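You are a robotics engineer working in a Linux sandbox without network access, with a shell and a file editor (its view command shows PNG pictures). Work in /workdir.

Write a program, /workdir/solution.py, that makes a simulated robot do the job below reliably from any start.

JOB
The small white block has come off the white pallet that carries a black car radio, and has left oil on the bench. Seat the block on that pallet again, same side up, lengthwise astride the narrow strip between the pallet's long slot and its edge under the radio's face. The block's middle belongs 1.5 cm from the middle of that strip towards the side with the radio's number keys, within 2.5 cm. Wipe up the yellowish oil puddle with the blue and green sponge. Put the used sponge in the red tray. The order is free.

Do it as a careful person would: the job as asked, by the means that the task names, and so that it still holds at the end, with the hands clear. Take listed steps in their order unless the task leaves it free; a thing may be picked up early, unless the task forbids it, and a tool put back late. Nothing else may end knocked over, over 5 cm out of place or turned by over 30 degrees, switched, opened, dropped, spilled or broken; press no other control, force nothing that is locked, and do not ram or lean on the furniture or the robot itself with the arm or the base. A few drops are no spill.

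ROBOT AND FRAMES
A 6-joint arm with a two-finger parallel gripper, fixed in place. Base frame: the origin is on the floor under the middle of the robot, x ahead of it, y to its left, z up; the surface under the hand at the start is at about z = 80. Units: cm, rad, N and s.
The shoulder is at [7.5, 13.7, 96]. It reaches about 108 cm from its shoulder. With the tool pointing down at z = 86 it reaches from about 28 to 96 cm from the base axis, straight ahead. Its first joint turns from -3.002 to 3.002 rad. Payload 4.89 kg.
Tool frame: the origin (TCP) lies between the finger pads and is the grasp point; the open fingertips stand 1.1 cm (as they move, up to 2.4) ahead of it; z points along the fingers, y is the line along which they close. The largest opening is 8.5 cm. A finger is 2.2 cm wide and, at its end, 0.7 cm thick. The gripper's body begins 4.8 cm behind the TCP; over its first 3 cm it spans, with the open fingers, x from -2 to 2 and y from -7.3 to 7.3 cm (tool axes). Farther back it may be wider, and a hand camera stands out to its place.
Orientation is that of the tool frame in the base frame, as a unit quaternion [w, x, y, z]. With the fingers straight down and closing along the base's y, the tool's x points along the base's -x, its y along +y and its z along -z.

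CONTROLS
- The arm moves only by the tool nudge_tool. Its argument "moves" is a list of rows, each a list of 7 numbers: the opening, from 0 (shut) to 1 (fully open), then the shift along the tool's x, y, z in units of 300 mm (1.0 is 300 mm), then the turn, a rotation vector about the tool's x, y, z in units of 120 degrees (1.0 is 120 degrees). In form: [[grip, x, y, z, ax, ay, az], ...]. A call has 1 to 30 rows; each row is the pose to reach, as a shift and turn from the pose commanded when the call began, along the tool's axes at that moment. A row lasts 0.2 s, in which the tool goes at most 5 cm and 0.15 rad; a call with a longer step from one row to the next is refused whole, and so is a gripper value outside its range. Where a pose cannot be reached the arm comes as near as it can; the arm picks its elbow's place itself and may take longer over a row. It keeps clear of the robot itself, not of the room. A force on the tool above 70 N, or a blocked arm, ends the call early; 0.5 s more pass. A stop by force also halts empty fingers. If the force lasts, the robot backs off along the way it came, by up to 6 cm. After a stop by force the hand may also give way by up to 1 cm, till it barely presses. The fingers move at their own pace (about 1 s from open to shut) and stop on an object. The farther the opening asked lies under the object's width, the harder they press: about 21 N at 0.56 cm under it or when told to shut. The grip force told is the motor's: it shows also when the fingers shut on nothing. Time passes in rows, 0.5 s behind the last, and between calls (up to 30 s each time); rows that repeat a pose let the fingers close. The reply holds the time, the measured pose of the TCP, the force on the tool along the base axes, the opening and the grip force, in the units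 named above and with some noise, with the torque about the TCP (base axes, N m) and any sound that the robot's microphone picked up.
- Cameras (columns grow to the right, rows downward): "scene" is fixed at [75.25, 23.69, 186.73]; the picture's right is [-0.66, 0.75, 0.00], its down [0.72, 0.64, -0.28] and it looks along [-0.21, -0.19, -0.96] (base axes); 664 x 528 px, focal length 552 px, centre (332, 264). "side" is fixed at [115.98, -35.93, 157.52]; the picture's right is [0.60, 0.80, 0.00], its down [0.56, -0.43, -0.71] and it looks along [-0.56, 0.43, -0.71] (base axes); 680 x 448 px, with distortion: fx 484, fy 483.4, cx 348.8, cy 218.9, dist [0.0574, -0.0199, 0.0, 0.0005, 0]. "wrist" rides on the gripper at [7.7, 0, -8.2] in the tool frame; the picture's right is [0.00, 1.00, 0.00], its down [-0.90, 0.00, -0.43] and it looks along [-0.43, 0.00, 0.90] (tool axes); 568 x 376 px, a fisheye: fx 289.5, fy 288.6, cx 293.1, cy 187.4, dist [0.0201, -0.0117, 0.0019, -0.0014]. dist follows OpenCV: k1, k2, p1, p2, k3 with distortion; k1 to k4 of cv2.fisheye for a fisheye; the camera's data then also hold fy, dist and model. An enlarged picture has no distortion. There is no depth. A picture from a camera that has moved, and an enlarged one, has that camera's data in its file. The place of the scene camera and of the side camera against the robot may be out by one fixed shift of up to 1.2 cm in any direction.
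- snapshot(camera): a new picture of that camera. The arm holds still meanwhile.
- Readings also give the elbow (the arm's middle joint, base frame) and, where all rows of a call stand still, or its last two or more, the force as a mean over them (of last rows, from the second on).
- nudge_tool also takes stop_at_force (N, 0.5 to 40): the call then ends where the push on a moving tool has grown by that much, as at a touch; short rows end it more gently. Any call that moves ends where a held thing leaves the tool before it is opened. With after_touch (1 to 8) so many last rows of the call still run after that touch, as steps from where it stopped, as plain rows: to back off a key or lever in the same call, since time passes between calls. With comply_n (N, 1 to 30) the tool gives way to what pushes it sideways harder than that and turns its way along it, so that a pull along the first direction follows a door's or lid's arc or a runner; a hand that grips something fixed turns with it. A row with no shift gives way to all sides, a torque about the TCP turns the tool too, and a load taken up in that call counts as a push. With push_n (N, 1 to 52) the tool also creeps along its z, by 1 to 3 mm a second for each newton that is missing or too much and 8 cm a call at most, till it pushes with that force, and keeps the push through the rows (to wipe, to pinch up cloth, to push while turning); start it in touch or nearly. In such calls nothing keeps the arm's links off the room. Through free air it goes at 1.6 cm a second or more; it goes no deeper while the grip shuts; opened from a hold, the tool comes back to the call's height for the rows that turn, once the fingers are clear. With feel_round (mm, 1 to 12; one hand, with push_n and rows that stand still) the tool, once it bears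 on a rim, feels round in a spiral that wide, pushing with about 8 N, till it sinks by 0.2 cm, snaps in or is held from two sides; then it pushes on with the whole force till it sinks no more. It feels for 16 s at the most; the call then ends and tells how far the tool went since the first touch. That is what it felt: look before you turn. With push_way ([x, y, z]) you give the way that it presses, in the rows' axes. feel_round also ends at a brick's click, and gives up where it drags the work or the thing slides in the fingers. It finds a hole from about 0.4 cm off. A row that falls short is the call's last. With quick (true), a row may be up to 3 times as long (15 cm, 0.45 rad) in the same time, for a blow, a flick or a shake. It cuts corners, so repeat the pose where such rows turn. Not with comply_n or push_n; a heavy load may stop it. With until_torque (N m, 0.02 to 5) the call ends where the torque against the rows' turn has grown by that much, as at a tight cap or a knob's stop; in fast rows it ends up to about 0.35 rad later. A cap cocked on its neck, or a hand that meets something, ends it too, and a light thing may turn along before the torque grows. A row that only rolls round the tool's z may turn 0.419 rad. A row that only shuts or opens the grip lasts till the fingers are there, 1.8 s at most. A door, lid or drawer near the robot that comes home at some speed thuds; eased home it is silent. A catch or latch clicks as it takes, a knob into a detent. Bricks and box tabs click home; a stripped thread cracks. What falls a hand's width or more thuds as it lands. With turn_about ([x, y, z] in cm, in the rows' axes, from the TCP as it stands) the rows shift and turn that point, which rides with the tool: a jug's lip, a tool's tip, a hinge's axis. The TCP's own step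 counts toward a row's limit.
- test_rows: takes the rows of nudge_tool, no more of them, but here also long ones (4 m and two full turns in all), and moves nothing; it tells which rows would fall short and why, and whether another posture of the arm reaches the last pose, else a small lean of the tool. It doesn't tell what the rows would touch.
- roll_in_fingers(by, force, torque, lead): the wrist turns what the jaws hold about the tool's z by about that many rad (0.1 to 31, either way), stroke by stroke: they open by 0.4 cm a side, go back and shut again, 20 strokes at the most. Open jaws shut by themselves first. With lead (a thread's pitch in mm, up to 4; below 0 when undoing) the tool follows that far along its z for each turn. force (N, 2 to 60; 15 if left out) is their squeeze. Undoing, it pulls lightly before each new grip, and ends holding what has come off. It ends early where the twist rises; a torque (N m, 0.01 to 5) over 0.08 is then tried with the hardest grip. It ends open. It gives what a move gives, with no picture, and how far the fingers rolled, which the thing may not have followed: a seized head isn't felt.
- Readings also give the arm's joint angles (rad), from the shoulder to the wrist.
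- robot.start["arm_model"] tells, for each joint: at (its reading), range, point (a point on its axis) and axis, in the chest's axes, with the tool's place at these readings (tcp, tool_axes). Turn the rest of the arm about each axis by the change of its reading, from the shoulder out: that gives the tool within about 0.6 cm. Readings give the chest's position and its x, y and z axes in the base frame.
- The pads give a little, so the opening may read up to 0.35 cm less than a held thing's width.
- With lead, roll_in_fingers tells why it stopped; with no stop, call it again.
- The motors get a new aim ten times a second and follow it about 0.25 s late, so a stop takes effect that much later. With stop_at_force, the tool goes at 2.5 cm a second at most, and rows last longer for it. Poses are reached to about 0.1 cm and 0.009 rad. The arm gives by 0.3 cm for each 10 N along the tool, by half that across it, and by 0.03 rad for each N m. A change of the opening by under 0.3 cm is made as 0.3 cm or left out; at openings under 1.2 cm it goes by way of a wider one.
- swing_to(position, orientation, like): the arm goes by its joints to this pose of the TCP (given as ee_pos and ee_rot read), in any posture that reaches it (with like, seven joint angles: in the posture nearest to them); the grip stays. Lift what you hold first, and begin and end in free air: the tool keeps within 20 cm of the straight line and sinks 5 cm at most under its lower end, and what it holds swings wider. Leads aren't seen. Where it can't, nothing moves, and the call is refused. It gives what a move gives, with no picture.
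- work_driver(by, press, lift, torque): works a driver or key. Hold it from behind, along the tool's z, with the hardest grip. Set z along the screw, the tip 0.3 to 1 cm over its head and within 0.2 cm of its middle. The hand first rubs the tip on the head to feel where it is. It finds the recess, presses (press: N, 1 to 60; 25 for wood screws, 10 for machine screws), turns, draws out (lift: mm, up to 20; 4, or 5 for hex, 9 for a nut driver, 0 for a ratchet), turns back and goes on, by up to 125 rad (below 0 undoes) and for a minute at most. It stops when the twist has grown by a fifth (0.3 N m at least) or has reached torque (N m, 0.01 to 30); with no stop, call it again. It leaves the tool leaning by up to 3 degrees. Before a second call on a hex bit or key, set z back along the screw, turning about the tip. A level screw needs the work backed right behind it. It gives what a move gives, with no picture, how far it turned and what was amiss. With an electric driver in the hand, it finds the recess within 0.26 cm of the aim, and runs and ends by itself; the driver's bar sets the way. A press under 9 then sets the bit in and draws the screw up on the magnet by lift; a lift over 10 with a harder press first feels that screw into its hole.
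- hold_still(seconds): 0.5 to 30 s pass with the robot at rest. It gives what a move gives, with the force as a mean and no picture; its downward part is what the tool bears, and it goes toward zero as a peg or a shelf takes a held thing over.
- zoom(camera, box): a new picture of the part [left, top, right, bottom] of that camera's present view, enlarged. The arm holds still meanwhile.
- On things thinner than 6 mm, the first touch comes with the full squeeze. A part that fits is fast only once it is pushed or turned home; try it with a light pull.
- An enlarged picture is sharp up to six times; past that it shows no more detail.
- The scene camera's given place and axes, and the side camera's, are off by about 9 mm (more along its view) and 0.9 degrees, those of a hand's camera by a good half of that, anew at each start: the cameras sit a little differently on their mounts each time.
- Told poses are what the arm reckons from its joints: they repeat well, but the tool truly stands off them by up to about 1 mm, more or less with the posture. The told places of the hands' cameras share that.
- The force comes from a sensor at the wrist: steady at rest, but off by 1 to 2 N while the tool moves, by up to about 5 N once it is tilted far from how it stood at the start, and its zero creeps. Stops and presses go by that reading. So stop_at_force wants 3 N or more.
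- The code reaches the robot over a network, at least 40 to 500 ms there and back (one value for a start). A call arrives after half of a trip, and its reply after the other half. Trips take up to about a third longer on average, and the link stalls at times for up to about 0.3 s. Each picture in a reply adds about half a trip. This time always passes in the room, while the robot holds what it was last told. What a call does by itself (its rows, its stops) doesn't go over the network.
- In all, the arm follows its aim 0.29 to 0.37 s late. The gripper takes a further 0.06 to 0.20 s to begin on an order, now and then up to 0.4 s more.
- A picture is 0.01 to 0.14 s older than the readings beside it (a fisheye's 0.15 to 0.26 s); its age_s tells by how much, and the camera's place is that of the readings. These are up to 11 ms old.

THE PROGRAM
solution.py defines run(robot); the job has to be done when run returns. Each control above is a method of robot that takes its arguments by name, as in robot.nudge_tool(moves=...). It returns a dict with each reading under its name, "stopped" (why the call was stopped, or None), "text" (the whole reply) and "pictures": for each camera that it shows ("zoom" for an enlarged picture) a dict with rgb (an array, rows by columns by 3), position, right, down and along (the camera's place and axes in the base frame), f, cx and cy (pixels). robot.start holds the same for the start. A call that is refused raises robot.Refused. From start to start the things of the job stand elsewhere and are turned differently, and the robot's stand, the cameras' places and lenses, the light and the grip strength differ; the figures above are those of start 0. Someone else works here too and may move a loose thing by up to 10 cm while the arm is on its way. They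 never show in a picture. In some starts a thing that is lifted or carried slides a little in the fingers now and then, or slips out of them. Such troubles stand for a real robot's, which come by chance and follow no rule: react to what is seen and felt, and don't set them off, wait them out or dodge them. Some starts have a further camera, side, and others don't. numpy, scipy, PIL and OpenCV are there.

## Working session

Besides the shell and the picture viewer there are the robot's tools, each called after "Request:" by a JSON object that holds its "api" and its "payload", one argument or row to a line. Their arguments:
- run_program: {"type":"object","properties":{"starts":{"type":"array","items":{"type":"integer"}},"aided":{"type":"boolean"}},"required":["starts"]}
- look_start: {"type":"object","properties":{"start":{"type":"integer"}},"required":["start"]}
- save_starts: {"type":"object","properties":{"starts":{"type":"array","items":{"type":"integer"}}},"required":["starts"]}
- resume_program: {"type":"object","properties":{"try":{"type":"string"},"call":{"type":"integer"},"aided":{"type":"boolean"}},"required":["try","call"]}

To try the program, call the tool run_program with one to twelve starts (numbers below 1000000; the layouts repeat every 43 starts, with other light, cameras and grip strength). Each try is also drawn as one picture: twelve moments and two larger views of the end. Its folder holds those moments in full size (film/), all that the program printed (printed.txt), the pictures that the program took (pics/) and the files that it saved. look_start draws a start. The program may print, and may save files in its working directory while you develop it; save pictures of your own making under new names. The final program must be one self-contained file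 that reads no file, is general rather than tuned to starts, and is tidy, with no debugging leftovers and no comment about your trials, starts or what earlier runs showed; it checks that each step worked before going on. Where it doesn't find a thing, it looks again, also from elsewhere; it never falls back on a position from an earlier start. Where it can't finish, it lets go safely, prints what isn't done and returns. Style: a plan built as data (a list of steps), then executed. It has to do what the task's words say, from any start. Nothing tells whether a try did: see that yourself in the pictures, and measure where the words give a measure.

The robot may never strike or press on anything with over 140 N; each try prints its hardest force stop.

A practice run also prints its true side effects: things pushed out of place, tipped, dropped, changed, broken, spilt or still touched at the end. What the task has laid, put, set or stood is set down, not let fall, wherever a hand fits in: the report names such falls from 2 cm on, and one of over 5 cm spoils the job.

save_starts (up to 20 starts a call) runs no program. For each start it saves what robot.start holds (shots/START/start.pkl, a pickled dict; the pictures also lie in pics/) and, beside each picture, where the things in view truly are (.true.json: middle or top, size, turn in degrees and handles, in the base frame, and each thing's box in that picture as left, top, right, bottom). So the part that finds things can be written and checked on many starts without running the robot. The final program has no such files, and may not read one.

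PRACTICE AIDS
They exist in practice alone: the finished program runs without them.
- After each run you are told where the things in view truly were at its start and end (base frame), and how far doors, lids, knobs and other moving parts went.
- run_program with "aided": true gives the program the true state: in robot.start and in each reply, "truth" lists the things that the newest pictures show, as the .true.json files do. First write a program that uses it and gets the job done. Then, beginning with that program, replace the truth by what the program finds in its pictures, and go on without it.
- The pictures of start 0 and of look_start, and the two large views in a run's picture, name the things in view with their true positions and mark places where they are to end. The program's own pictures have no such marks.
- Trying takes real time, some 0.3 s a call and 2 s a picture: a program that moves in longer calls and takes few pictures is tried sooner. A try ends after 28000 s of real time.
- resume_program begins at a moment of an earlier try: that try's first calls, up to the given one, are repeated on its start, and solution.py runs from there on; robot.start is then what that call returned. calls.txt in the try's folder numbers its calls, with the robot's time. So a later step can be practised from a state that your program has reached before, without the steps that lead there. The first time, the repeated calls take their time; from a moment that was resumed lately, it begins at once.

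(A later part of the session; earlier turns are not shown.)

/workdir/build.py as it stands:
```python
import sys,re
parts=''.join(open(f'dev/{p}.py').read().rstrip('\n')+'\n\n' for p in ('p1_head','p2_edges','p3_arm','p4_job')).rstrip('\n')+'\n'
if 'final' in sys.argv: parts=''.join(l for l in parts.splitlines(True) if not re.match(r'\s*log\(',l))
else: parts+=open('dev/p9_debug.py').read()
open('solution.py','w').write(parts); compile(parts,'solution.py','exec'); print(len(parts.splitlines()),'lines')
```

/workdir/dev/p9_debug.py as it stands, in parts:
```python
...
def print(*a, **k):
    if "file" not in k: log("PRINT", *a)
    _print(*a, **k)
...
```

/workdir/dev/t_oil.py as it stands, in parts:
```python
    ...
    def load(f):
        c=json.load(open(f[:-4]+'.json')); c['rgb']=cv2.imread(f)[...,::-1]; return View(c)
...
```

View /workdir/tmp/a.png

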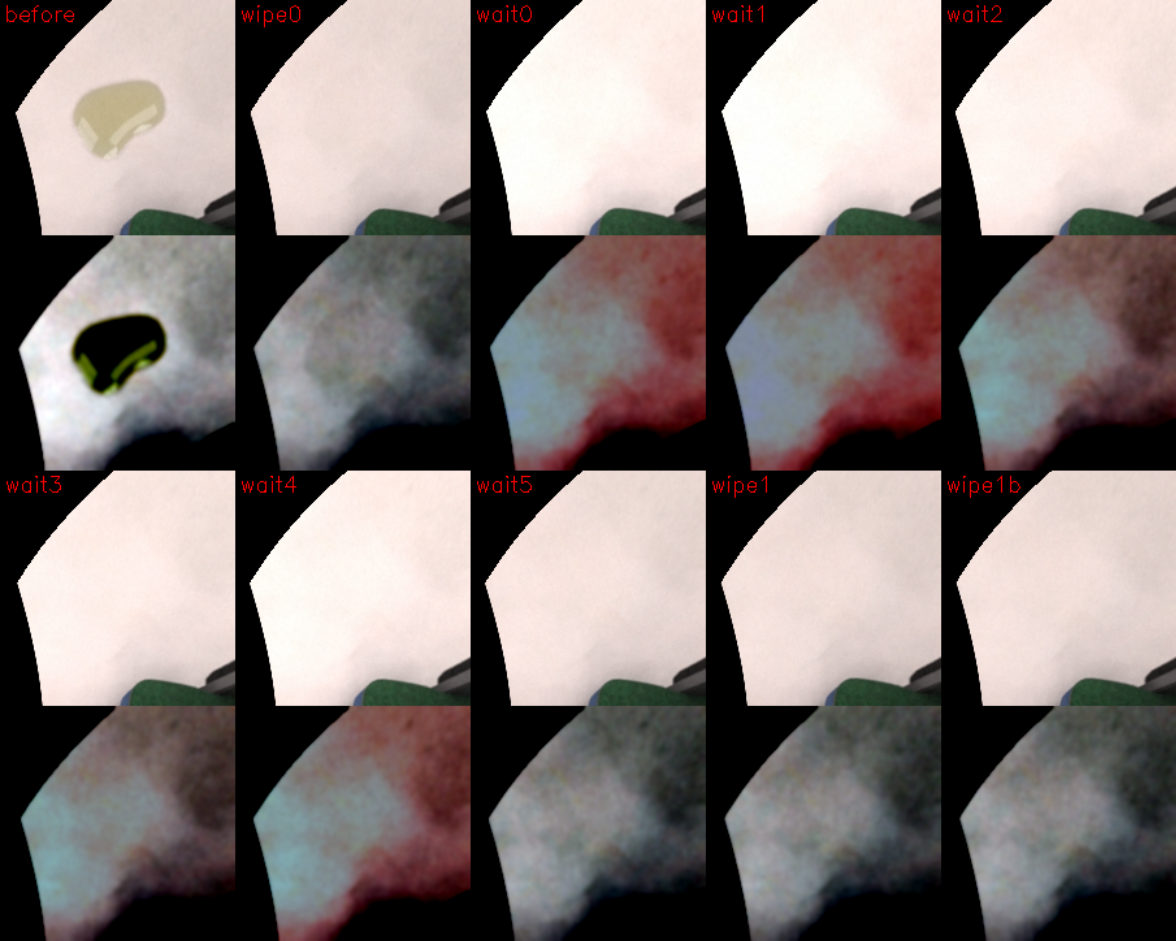

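```bash
cd /workdir && cat dev/p2_edges.py
```

```text
# ---------------------------------------------------------------- measuring things by their edges

class Shape:
    """Points along a thing's edges. Where lit is set, the brighter side is left of each edge."""

    def __init__(self, lines, solids=(), lit=False, lowest=-1.0, spacing=0.3):
        points, tangents, lengths = [], [], []
        for line in lines:
            for start, end in zip(np.array(line[:-1], float), np.array(line[1:], float)):
                length = np.linalg.norm(end - start)
                count = math.ceil(length / spacing - 1e-6)
                points += [start + (end - start) * (k + 0.5) / count for k in range(count)]
                tangents += [(end - start) / max(length, 1e-9)] * count
                lengths += [length / max(count, 1)] * count
        kept = np.array(points)[:, 2] > lowest
        self.points, self.tangents, self.lengths = (np.array(part)[kept] for part in (points, tangents, lengths))
        self.solids, self.lit = np.array(solids), lit
        self.middle = (np.min(points, axis=0) + np.max(points, axis=0)) / 2

    def drawn(self, pose, view):
        """The edge points that a view can see: indices, pixels and normals in the picture."""
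        eye = place(np.linalg.inv(pose), view.eye)
        clear = np.ones(len(self.points), bool)
        for low, high in self.solids:
            limits = (np.array([low + 0.03, high - 0.03])[:, None] - self.points) / (eye - self.points + 1e-9)
            clear &= np.maximum(limits.min(axis=0).max(axis=1), 0) > limits.max(axis=0).min(axis=1)
        index = np.nonzero(clear)[0]
        pixels = view.project(place(pose, self.points[index]))
        along = view.project(place(pose, self.points[index] + 0.01 * self.tangents[index])) - pixels
        along /= np.linalg.norm(along, axis=1, keepdims=True) + 1e-9
        return index, pixels, np.column_stack([along[:, 1], -along[:, 0]])


def block_shape(lowest):
    half = BLOCK_LENGTH / 2
    ends = [[(x, y, z) for x, z in BLOCK_PROFILE + BLOCK_PROFILE[:1]] for y in (-half, half)]
    sides = [[(x, -half, z), (x, half, z)] for x, z in BLOCK_PROFILE]
    (back, foot), (inner, _), _, (tip, under), (_, top), _ = BLOCK_PROFILE
    x, y, radius = BLOCK_SCREW
    screw = [(x, y, top) + radius * heading(a) for a in np.linspace(0, math.tau, 17)]
    solids = [((back, -half, foot), (inner, half, top)), ((back, -half, under), (tip, half, top))]
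    return Shape(ends + sides + [screw], solids, lowest=lowest)


def pallet_shape():
    width = SLOT_FAR - SLOT_NEAR
    outline = rounded_rectangle(SLOT_LENGTH, width, (0.4, width / 2), 6)
    slot = [(SLOT_NEAR + width / 2 + b, SLOT_MIDDLE + a, PALLET_TOP) for a, b in outline]
    edge = [(PALLET_EDGE, SLOT_MIDDLE + 7, PALLET_TOP), (PALLET_EDGE, SLOT_MIDDLE - 7, PALLET_TOP)]
    return Shape([slot + slot[:1], edge], lit=True)


BLOCK, BLOCK_BEHIND_RAIL, PALLET = block_shape(-1.0), block_shape(RAIL_TOP + 0.1), pallet_shape()
BLOCK_CORNERS = np.array([(x, y, z) for x, z in BLOCK_PROFILE for y in (-BLOCK_LENGTH / 2, 0, BLOCK_LENGTH / 2)])
RESTING_ROLLS = (0.0, math.pi / 4, -math.pi / 2, math.pi)


def resting_block(position, yaw, roll):
    """The block with its middle over a point of a surface, lying on it with this roll."""
    pose = frame(turn=(0, 0, yaw)) @ frame(turn=(0, roll, 0))
    middle = place(pose, BLOCK.middle)
    return shifted(pose, np.asarray(position) - (*middle[:2], place(pose, BLOCK_CORNERS)[:, 2].min()))


class CloseUp(View):
    """An enlarged picture of a point, with the steps in its brightness."""

    STEP = 0.012
    DIRECTIONS = 16

    def __init__(self, picture, mount, target):
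        super().__init__(picture, mount)
        self.scale = self.focal[0] / ((target - self.eye) @ self.pose[:3, 2])
        light = np.log(self.rgb.mean(axis=2) + 15)
        fine = max(self.scale / 30, 1.3)
        sharp, soft = (np.array(np.gradient(cv2.GaussianBlur(light, (0, 0), blur))[::-1]) * fine
                       for blur in (fine, 3.5 * fine))
        self.slopes = (sharp - soft) * (np.linalg.norm(sharp, axis=0) > np.linalg.norm(soft, axis=0))

    def steps(self, pixels, normals, lit):
        """How clearly (0 to 1) and how steeply the brightness steps along these normals."""
        slope = np.stack([map_coordinates(s, (pixels[..., 1], pixels[..., 0]), order=1) for s in self.slopes], -1)
        rise = (slope * normals).sum(axis=-1)
        rise = rise if lit else abs(rise)
        return np.clip(rise / self.STEP, 0, 1) * (rise > 0.88 * np.linalg.norm(slope, axis=-1)), rise

    def scan(self, shape, poses, radius):
        """Slides each pose over the picture; gives (score, pose) at its best place, best first."""
        cell = max(round(self.scale / 9), 1)
        reach = round(radius * self.scale / cell)
        strength = np.linalg.norm(self.slopes, axis=0)
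        maps = []
        for angle in np.arange(self.DIRECTIONS) * math.tau / self.DIRECTIONS:
            rise = self.slopes[0] * math.cos(angle) + self.slopes[1] * math.sin(angle)
            rise = rise if shape.lit else abs(rise)
            edge = (np.clip(rise / self.STEP / 1.5, 0, 1) * (rise > 0.92 * strength)).astype(np.float32)
            edge = cv2.dilate(cv2.blur(edge, (3, 3)), np.ones((cell + 2, cell + 2)))[::cell, ::cell]
            maps.append(np.pad(edge - 0.5, 2 * reach + 1))
        results = []
        for pose in poses:
            index, pixels, normals = shape.drawn(pose, self)
            corners = np.round(pixels / cell).astype(int) + reach + 1
            bins = np.round(np.arctan2(normals[:, 1], normals[:, 0]) / math.tau * self.DIRECTIONS).astype(int)
            total = np.zeros((2 * reach + 1,) * 2, np.float32)
            for (u, v), k, length in zip(corners, bins % self.DIRECTIONS, shape.lengths[index]):
                window = maps[k][max(v, 0):v + len(total), max(u, 0):u + len(total)]
                if window.shape == total.shape:
                    total += length * window
            shift = (np.array(np.unravel_index(total.argmax(), total.shape)[::-1]) - reach) * cell
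            middle = place(pose, shape.middle)
            moved = self.ground(self.project(middle) + shift, middle[2])
            results.append((total.max(), shifted(pose, moved - middle)))
        return sorted(results, key=lambda result: -result[0])

    def match(self, shape, pose, reach):
        """Pairs edge points of the shape with the picture's edges that lie within reach."""
        index, pixels, normals = shape.drawn(pose, self)
        offsets = np.linspace(-1, 1, 41) * reach * self.scale
        clarity, rise = self.steps(pixels[:, None] + offsets[:, None] * normals[:, None], normals[:, None], shape.lit)
        peak = np.zeros(rise.shape, bool)
        peak[:, 1:-1] = (rise[:, 1:-1] >= rise[:, :-2]) & (rise[:, 1:-1] > rise[:, 2:])
        merit = peak * clarity * np.sqrt(np.clip(rise, 0, 6 * self.STEP)) * np.exp(-np.linspace(-1, 1, 41) ** 2)
        best = merit.argmax(axis=1)
        weight = (clarity * peak)[np.arange(len(best)), best] * shape.lengths[index]
        return Match(self, shape.points[index], pixels + offsets[best, None] * normals, normals, weight,
                     (shape.lengths[index] * self.shows(pixels)).sum())


Match = namedtuple("Match", "view points pixels normals weights length")
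Measure = namedtuple("Measure", "pose score share")

# How far a pose may give while it is fitted: shifts along and turns about x, y and the vertical.
LEVEL = (5.0, 5.0, 0.1, 0.003, 0.003, 1.0)
RESTING = (3.0, 3.0, 0.3, 0.006, 0.006, 0.5)
FREE = (3.0, 3.0, 3.0, 0.2, 0.3, 0.5)
HELD = (1.0, 1.0, 1.0, 0.003, 0.3, 0.003)
FIXED = (0.02, 0.02, 0.02, 0.005, 0.005, 0.005)
MOUNT_GIVE = (0.5, 0.5, 0.5, 0.01, 0.01, 0.01)
VIEW_GIVE = (0.05, 0.05, 0.05)


def nudged(pose, middle, change):
    """A pose shifted and turned about a point of its own, in level axes of its own heading."""
    axes = level(place(pose, middle), yaw_of(pose))
    return axes @ frame(change[:3], change[3:6]) @ np.linalg.inv(axes) @ pose


def misfits(match, pose, camera=None):
    """Distances of matched points from their edges, weighted, in units of the usual error."""
    pixels = match.view.project(place(pose, match.points), camera)
    miss = ((pixels - match.pixels) * match.normals).sum(axis=1) / match.view.scale / 0.03
    return miss / np.sqrt(1 + abs(miss) / 2) * np.sqrt(match.weights)


def measure(shape, guess, views, give):
    """Draws a pose onto the edges in the views and tells how much of them it explains.

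    The pose is that for the last view; the earlier views may be out against it by a little.
    """
    def poses(x):
        pose = nudged(guess, shape.middle, x)
        return [shifted(pose, shift) for shift in x[6:].reshape(-1, 3)] + [pose]

    def paired(x, reach):
        return [view.match(shape, pose, reach) for view, pose in zip(views, poses(x))]

    def residuals(x, matches):
        return np.concatenate([*map(misfits, matches, poses(x)), x / give])

    give = give + VIEW_GIVE * (len(views) - 1)
    change = np.zeros(len(give))
    scale = np.r_[1, 1, 1, 0.3, 0.3, 0.3, np.ones(len(give) - 6)]
    for reach in (0.35, 0.25, 0.15, 0.1):
        change = least_squares(residuals, change, x_scale=scale, max_nfev=8, args=(paired(change, reach),)).x
    matches = paired(change, 0.08)
    found = sum(np.maximum(m.weights - 0.1 * misfits(m, pose) ** 2, 0).sum() for m, pose in zip(matches, poses(change)))
    length = sum(m.length for m in matches)
    return Measure(poses(change)[-1], (found - 0.5 * length) / len(views), found / max(length, 10 * len(views)))


def recognise(shape, poses, view, radius, give, keep=8):
    """The best fits, in a view, of a shape that stands within radius of one of these poses."""
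    scanned = view.scan(shape, poses, radius)
    scanned = view.scan(shape, [pose for _, pose in scanned[:5 * keep]], 0.6)
    fits = [measure(shape, pose, [view], give) for _, pose in scanned[:keep]]
    return sorted(fits, key=lambda fit: -fit.score)


def screw_shows(block, view):
    """Whether the screw shows dark on the top of a block at this pose."""
    x, y, radius = BLOCK_SCREW
    points = place(block, [(x, y + k * radius, BLOCK_PROFILE[-1][1]) for k in (-0.6, 0.6, -2, 2)])
    light = map_coordinates(view.rgb.mean(axis=2), view.project(points).T[::-1], order=1)
    return light[:2].max() < 0.85 * light[2:].min()


def solve_mount(shape, matches, guess):
    """The correction of the wrist camera's mount under which all views show one level pose."""
    def residuals(x):
        pose, mount = nudged(guess, shape.middle, x), frame(x[6:9], x[9:])
        return np.concatenate([misfits(m, pose, m.view.told @ mount) for m in matches] + [x / (LEVEL + MOUNT_GIVE)])

    result = least_squares(residuals, np.zeros(12), x_scale=(1, 1, 1, 0.1, 0.1, 0.1) * 2)
    error = math.sqrt(2 * result.cost / sum(m.weights.sum() for m in matches))
    return frame(result.x[6:9], result.x[9:]), nudged(guess, shape.middle, result.x), error
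```

```bash
cd /workdir && cat dev/p3_arm.py
```

```text
# ---------------------------------------------------------------- the arm and the room round it

def fingertip(opening):
    """How far the fingertips stand ahead of the TCP."""
    return float(np.interp(opening, (0.0, 3.0, 5.0, 6.4, FULL_OPENING), (2.4, 2.35, 2.07, 1.75, 1.1)))


def box_filling(low, high, spacing):
    axes = [np.linspace(a, b, math.ceil((b - a) / spacing) + 1) for a, b in zip(low, high)]
    return np.array(list(product(*axes)))


def fingertip_points(opening):
    tip, half = fingertip(opening), opening / 2
    points = box_filling((-1.1, half, tip), (1.1, half + 1.0, tip), 0.25)
    return np.vstack([points, points * (1, -1, 1)])


def hand_points(opening):
    """Points of the fingers, their links, the gripper's body, its camera and the wrist."""
    tip, half = fingertip(opening), opening / 2
    parts = (((-1.1, half, tip - 4), (1.1, half + 1.35, tip), 1.2),
             ((-1.9, 0, -9), (1.9, min(half + 3.2, 7.3), tip - 4), 2.5),
             ((-5.5, 0, -12.2), (9.7, 1.8, -8.3), 2.5),
             ((-3.8, 0, -18), (3.8, 3.8, -9), 4.0),
             ((-6, 0, -30), (6, 6, -18), 6.0))
    points = np.vstack([box_filling(*part) for part in parts])
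    return np.vstack([points, points * (1, -1, 1)])


class Arm:
    """Moves the tool and knows what it can reach."""

    ROWS = 20
    LAST_JOINT_LIMIT = 2.95

    def __init__(self, robot):
        self.robot = robot
        self.opening = FULL_OPENING
        self.read(robot.start)
        model = robot.start["arm_model"]
        point, axis = np.array(model["point"]), np.array(model["axis"])
        wrist = point[6] + axis[6] * ((point[5] - point[6]) @ axis[6])
        upper_arm, forearm, self.wrist_length = np.linalg.norm(
            np.cross(np.diff([point[1], point[3], point[4], wrist], axis=0), axis[1]), axis=1)
        self.shoulder = point[0] + robot.start["chest position"]
        self.offset = (wrist - point[0]) @ axis[1]
        self.hand_length = np.linalg.norm(model["tcp"] - wrist)
        self.span = upper_arm + forearm - 1.0

    def read(self, reply):
        w, x, y, z = reply["ee_rot"]
        self.pose = frame(reply["ee_pos"], Rotation.from_quat((x, y, z, w)).as_rotvec())
        self.width, self.grip_force = reply["gripper_width"], reply["grasp_force"]
        return reply["stopped"]

    @property
    def holds(self):
        return self.grip_force > 1.5

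    def bearing(self, point):
        return math.atan2(point[1] - self.shoulder[1], point[0] - self.shoulder[0])

    def radius(self, point):
        return math.hypot(point[0] - self.shoulder[0], point[1] - self.shoulder[1])

    def strain(self, poses):
        """How far upper arm and forearm stretch for these poses, and the last joint's angles."""
        poses = np.array(poses)
        y, z = poses[:, :3, 1], poses[:, :3, 2]
        wrist = poses[:, :3, 3] - self.hand_length * z - self.shoulder
        radius = np.maximum(np.hypot(wrist[:, 0], wrist[:, 1]), self.offset)
        angle = np.arctan2(wrist[:, 1], wrist[:, 0]) + np.arccos(self.offset / radius)
        across = np.column_stack([np.cos(angle), np.sin(angle), 0 * angle])
        outward = np.cross(z, across)
        outward /= np.linalg.norm(outward, axis=1, keepdims=True)
        stretch = np.linalg.norm(wrist - self.offset * across - self.wrist_length * outward, axis=1)
        return stretch, np.arctan2((y * outward).sum(axis=1), (y * np.cross(outward, z)).sum(axis=1))

    def reaches(self, poses):
        stretch, last_joint = self.strain(poses)
        return bool(((stretch > 18) & (stretch < self.span) & (abs(last_joint) < self.LAST_JOINT_LIMIT)).all())

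    def posture(self, pose):
        """A pose in terms that can be blended without passing the last joint's stop."""
        yaw, lean, side = tool_angles(pose)
        bearing, last_joint = self.bearing(pose[:3, 3]), self.strain([pose])[1][0]
        twist = wrap(yaw - bearing + last_joint) - last_joint
        return np.array([bearing, self.radius(pose[:3, 3]), pose[2, 3], twist, lean, side])

    def blend(self, start, goal, shares):
        first, last = self.posture(start), self.posture(goal)
        return [tool_pose((*(self.shoulder + radius * heading(bearing))[:2], z), bearing + twist, lean, side)
                for bearing, radius, z, twist, lean, side in first + np.outer(shares, last - first)]

    def between(self, way, pace, turn):
        """Poses along a way, at most pace and turn apart; the way's first pose is left out."""
        poses = []
        for start, goal in zip(way, way[1:]):
            probe = [start] + self.blend(start, goal, (0.25, 0.5, 0.75, 1.0))
            count = 4 * max(max(np.linalg.norm(b[:3, 3] - a[:3, 3]) / pace,
                                np.linalg.norm(turn_between(a, b)) / turn) for a, b in zip(probe, probe[1:]))
            count = math.ceil(count - 0.02)
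            poses += self.blend(start, goal, np.arange(1, count + 1) / count) if count > 0 else []
        return poses or [way[-1]]

    def row(self, pose):
        shift = place(np.linalg.inv(self.pose), pose[:3, 3]) / 30
        turn = turn_between(self.pose, pose) / math.radians(120)
        return [float(value) for value in (self.opening / FULL_OPENING, *shift, *turn)]

    def move(self, *goals, pace=4.0, turn=0.125, **options):
        """Goes through these poses; tells whether a touch ended the move."""
        poses = self.between([self.pose, *goals], pace, turn)
        held = self.holds
        for first in range(0, len(poses), self.ROWS):
            stretch = poses[first:first + self.ROWS]
            stopped = self.read(self.robot.nudge_tool(moves=[self.row(pose) for pose in stretch], **options))
            log("move", len(stretch), describe(self.pose), self.width, self.grip_force, options, stopped)
            if (held and not self.holds) or (stopped and "left the tool" in stopped):
                raise Setback("the thing slipped out of the fingers")
            if stopped and "as much as was asked" in stopped:
                return True
            if stopped:
                raise Setback(stopped)
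            if np.linalg.norm(self.pose[:3, 3] - stretch[-1][:3, 3]) > 2.5:
                raise Setback("the arm fell short of its aim")
        return False

    def feel(self, goal, pace=0.3):
        """Goes gently towards a pose until something is touched."""
        return self.move(goal, pace=pace, turn=0.05, stop_at_force=4.0)

    def jaws(self, opening):
        self.opening = opening
        self.read(self.robot.nudge_tool(moves=[self.row(self.pose)]))
        self.settle()
        log("jaws", opening, self.width, self.grip_force)

    def settle(self):
        self.read(self.robot.hold_still(seconds=0.5))


class Surroundings:
    """The rail, the pallet and the radio, and whatever the wrist camera saw on the bench."""

    HEIGHTS = {"tray": 5.7, "sponge": 3.4, "oil": 2.5, "clutter": 4.0}

    def __init__(self):
        self.seat = None
        self.grid = Grid((20, 0, BENCH + 1), 105, 0.5)
        self.slant = np.full(self.grid.shape, 1.3)
        self.masks = {kind: np.zeros(self.grid.shape, bool) for kind in self.HEIGHTS}
        self.gaps = {kind: np.full(self.grid.shape, 50.0) for kind in self.HEIGHTS}

    def from_seat(self, points):
        return place(np.linalg.inv(self.seat), points)

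    def add(self, view):
        """Takes in a view. A slanting one only clears places that were seen from above."""
        grid, top = self.grid, Overhead(view, self.grid)
        sight = view.eye - grid.points
        slant = np.hypot(sight[..., 0], sight[..., 1]) / sight[..., 2]
        trusted = top.seen & (slant < np.maximum(self.slant, 0.8))
        self.slant[trusted] = slant[trusted]
        odd = top.seen & ((top.light < 0.4) | (np.ptp(top.image, axis=2) > 0.6 * top.light))
        known = grid.morph(top.sponge | top.red | top.belt, cv2.MORPH_DILATE, 2.0)
        found = {"tray": top.red, "sponge": top.sponge, "oil": top.oil(), "clutter": odd & ~known}
        for kind, mask in found.items():
            mask = grid.morph(mask, cv2.MORPH_OPEN, 1.0) & (self.from_seat(grid.points)[..., 0] < RAIL_FAR - 1)
            mask = self.masks[kind] = np.where(trusted, mask, self.masks[kind] & (mask | ~top.seen))
            outside, inside = (cv2.distanceTransform(m.astype(np.uint8), cv2.DIST_L2, 5) for m in (~mask, mask))
            self.gaps[kind] = (np.minimum(outside, 100) - inside) * grid.cell

    def gap(self, kind, points):
        """The level distance of points from things of a kind; below zero within them."""
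        column, row = np.clip(np.round(self.grid.pixels(points)).astype(int), 0, self.grid.shape[0] - 1).T
        return self.gaps[kind][row, column]

    def ground(self, points):
        """The height of bench, rail, belt or pallet under these points."""
        x = self.from_seat(points)[..., 0]
        return BENCH + np.select([x > PALLET_EDGE - 0.1, (x > RAIL_NEAR - 0.3) & (x < RAIL_FAR + 0.1)],
                                 [PALLET_TOP, RAIL_TOP])

    def risk(self, points, ignore=()):
        """Zero where the points are clear of everything, infinite where they meet the radio."""
        if self.seat is None:
            return 0.0
        x, y, z = self.from_seat(points).T
        radio = np.max([RADIO_FACE - x, abs(y) - RADIO_HALF_WIDTH, z - RADIO_TOP], axis=0).min()
        gaps = [np.maximum(self.gap(kind, points), z - height).min()
                for kind, height in self.HEIGHTS.items() if kind not in ignore]
        return math.inf if radio < 1.0 else max(2.2 - radio, 0) + sum(max(1.0 - gap, 0) for gap in gaps)

    def free_spots(self, near, arm):
        """Clear places on the bench within easy reach, the best first."""
        spots = place(self.seat, list(product(range(-30, -13, 2), range(-14, 17, 2), [0])))
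        room = np.min([self.gap(kind, spots) for kind in self.HEIGHTS], axis=0)
        cost = (np.maximum(8 - room, 0) + 0.04 * np.linalg.norm(spots - near, axis=1)
                + [0.1 * max(arm.radius(spot) - 74, 0) for spot in spots])
        return spots[np.argsort(cost)]
```

```bash
cd /workdir && python3 - <<'E'
import json,glob
T={}
for f in glob.glob('shots/0/pics/*.true.json'):
    for t in json.load(open(f))['things']: T[t['name']]=t
print([n for n in T if 'key' not in n])
for n in T:
    if 'pallet' in n or n in('radio','car radio'): print(T[n])
E
grep -h setback runs/02[0-3]_*/printed.txt | sort | uniq -c | sort -rn
```

```text
['small white edge block', 'pallet front edge', 'sponge', 'reject tray', 'scan button', 'yellow code scanner', 'radio volume knob']
{'name': 'pallet front edge', 'top': [90.7, 16.8, 80.0], 'size': [6.0, 2.8], 'yaw': -45.0}
     15 setback: there is no safe way to take the block
     12 setback: the thing slipped out of the fingers
     10 setback: the block is no longer where it was
      2 setback: the block has slid too far in the fingers
      1 setback: the fingers missed the block
```

```bash
cd /workdir && python3 build.py final && cp solution.py tmp/final_v3.py && md5sum solution.py && awk 'length>120' solution.py | wc -l && grep -nE '\blog\(|open\(|describe|trace\(' solution.py | grep -v np.log; python3 -m pyflakes solution.py 2>&1 | head; diff tmp/final_v2.py solution.py; ls runs | sed 's/.*start//' | sort -n | uniq | tr '\n' ' '
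```

```text
1549 lines
9980375a762682b047f621f9f818c6e1  solution.py
0
python3.13: No module named pyflakes
249,250c249,250
<     def oil(self):
<         """Where the bench is tinted olive: less blue than the pale surface around it."""
---
>     def bench_colour(self):
>         """The mean colour of the pale surface around each point."""
253,255c253,258
<         around = cv2.blur(self.image * weight[..., None], window) + 1e-4
<         around /= cv2.blur(weight, window)[..., None] + 1e-4
<         r, g, b = (self.image / around + 1e-4).transpose(2, 0, 1)
---
>         total = cv2.blur(self.image * weight[..., None], window) + 1e-4
>         return total / (cv2.blur(weight, window)[..., None] + 1e-4)
> 
>     def oil(self):
>         """Where the bench is tinted olive: less blue than the pale surface around it."""
>         r, g, b = (self.image / self.bench_colour() + 1e-4).transpose(2, 0, 1)
326c329
<     """Patches of the block's size that are whiter than an even, pale surround."""
---
>     """Patches of the block's size that are whiter than an even, pale surround; tray and sponge count as bench."""
328c331,332
<     white = top.image.min(axis=2)
---
>     neighbours = grid.morph(grid.morph(top.red | top.sponge, cv2.MORPH_OPEN, 4.5), cv2.MORPH_DILATE, 1.5)
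>     white = np.where(neighbours[..., None], top.bench_colour(), top.image).min(axis=2)
0 1 2 3 4 5 6 7 8 9 10 11 12 13 14 15 16 17 18 19 20 21 22 23 24 25 26 27 28 29 30 31 32 33 34 35 36 37 38 39 40 41 42 43 44 45 46 47 48 49 50 51 52 53 54 55 56 57 58 59 60 61 62 69 86 87 88 90 91 92 112 129 130 132 133 134 172 173 175 177 179 181 183 185 187 189 
```

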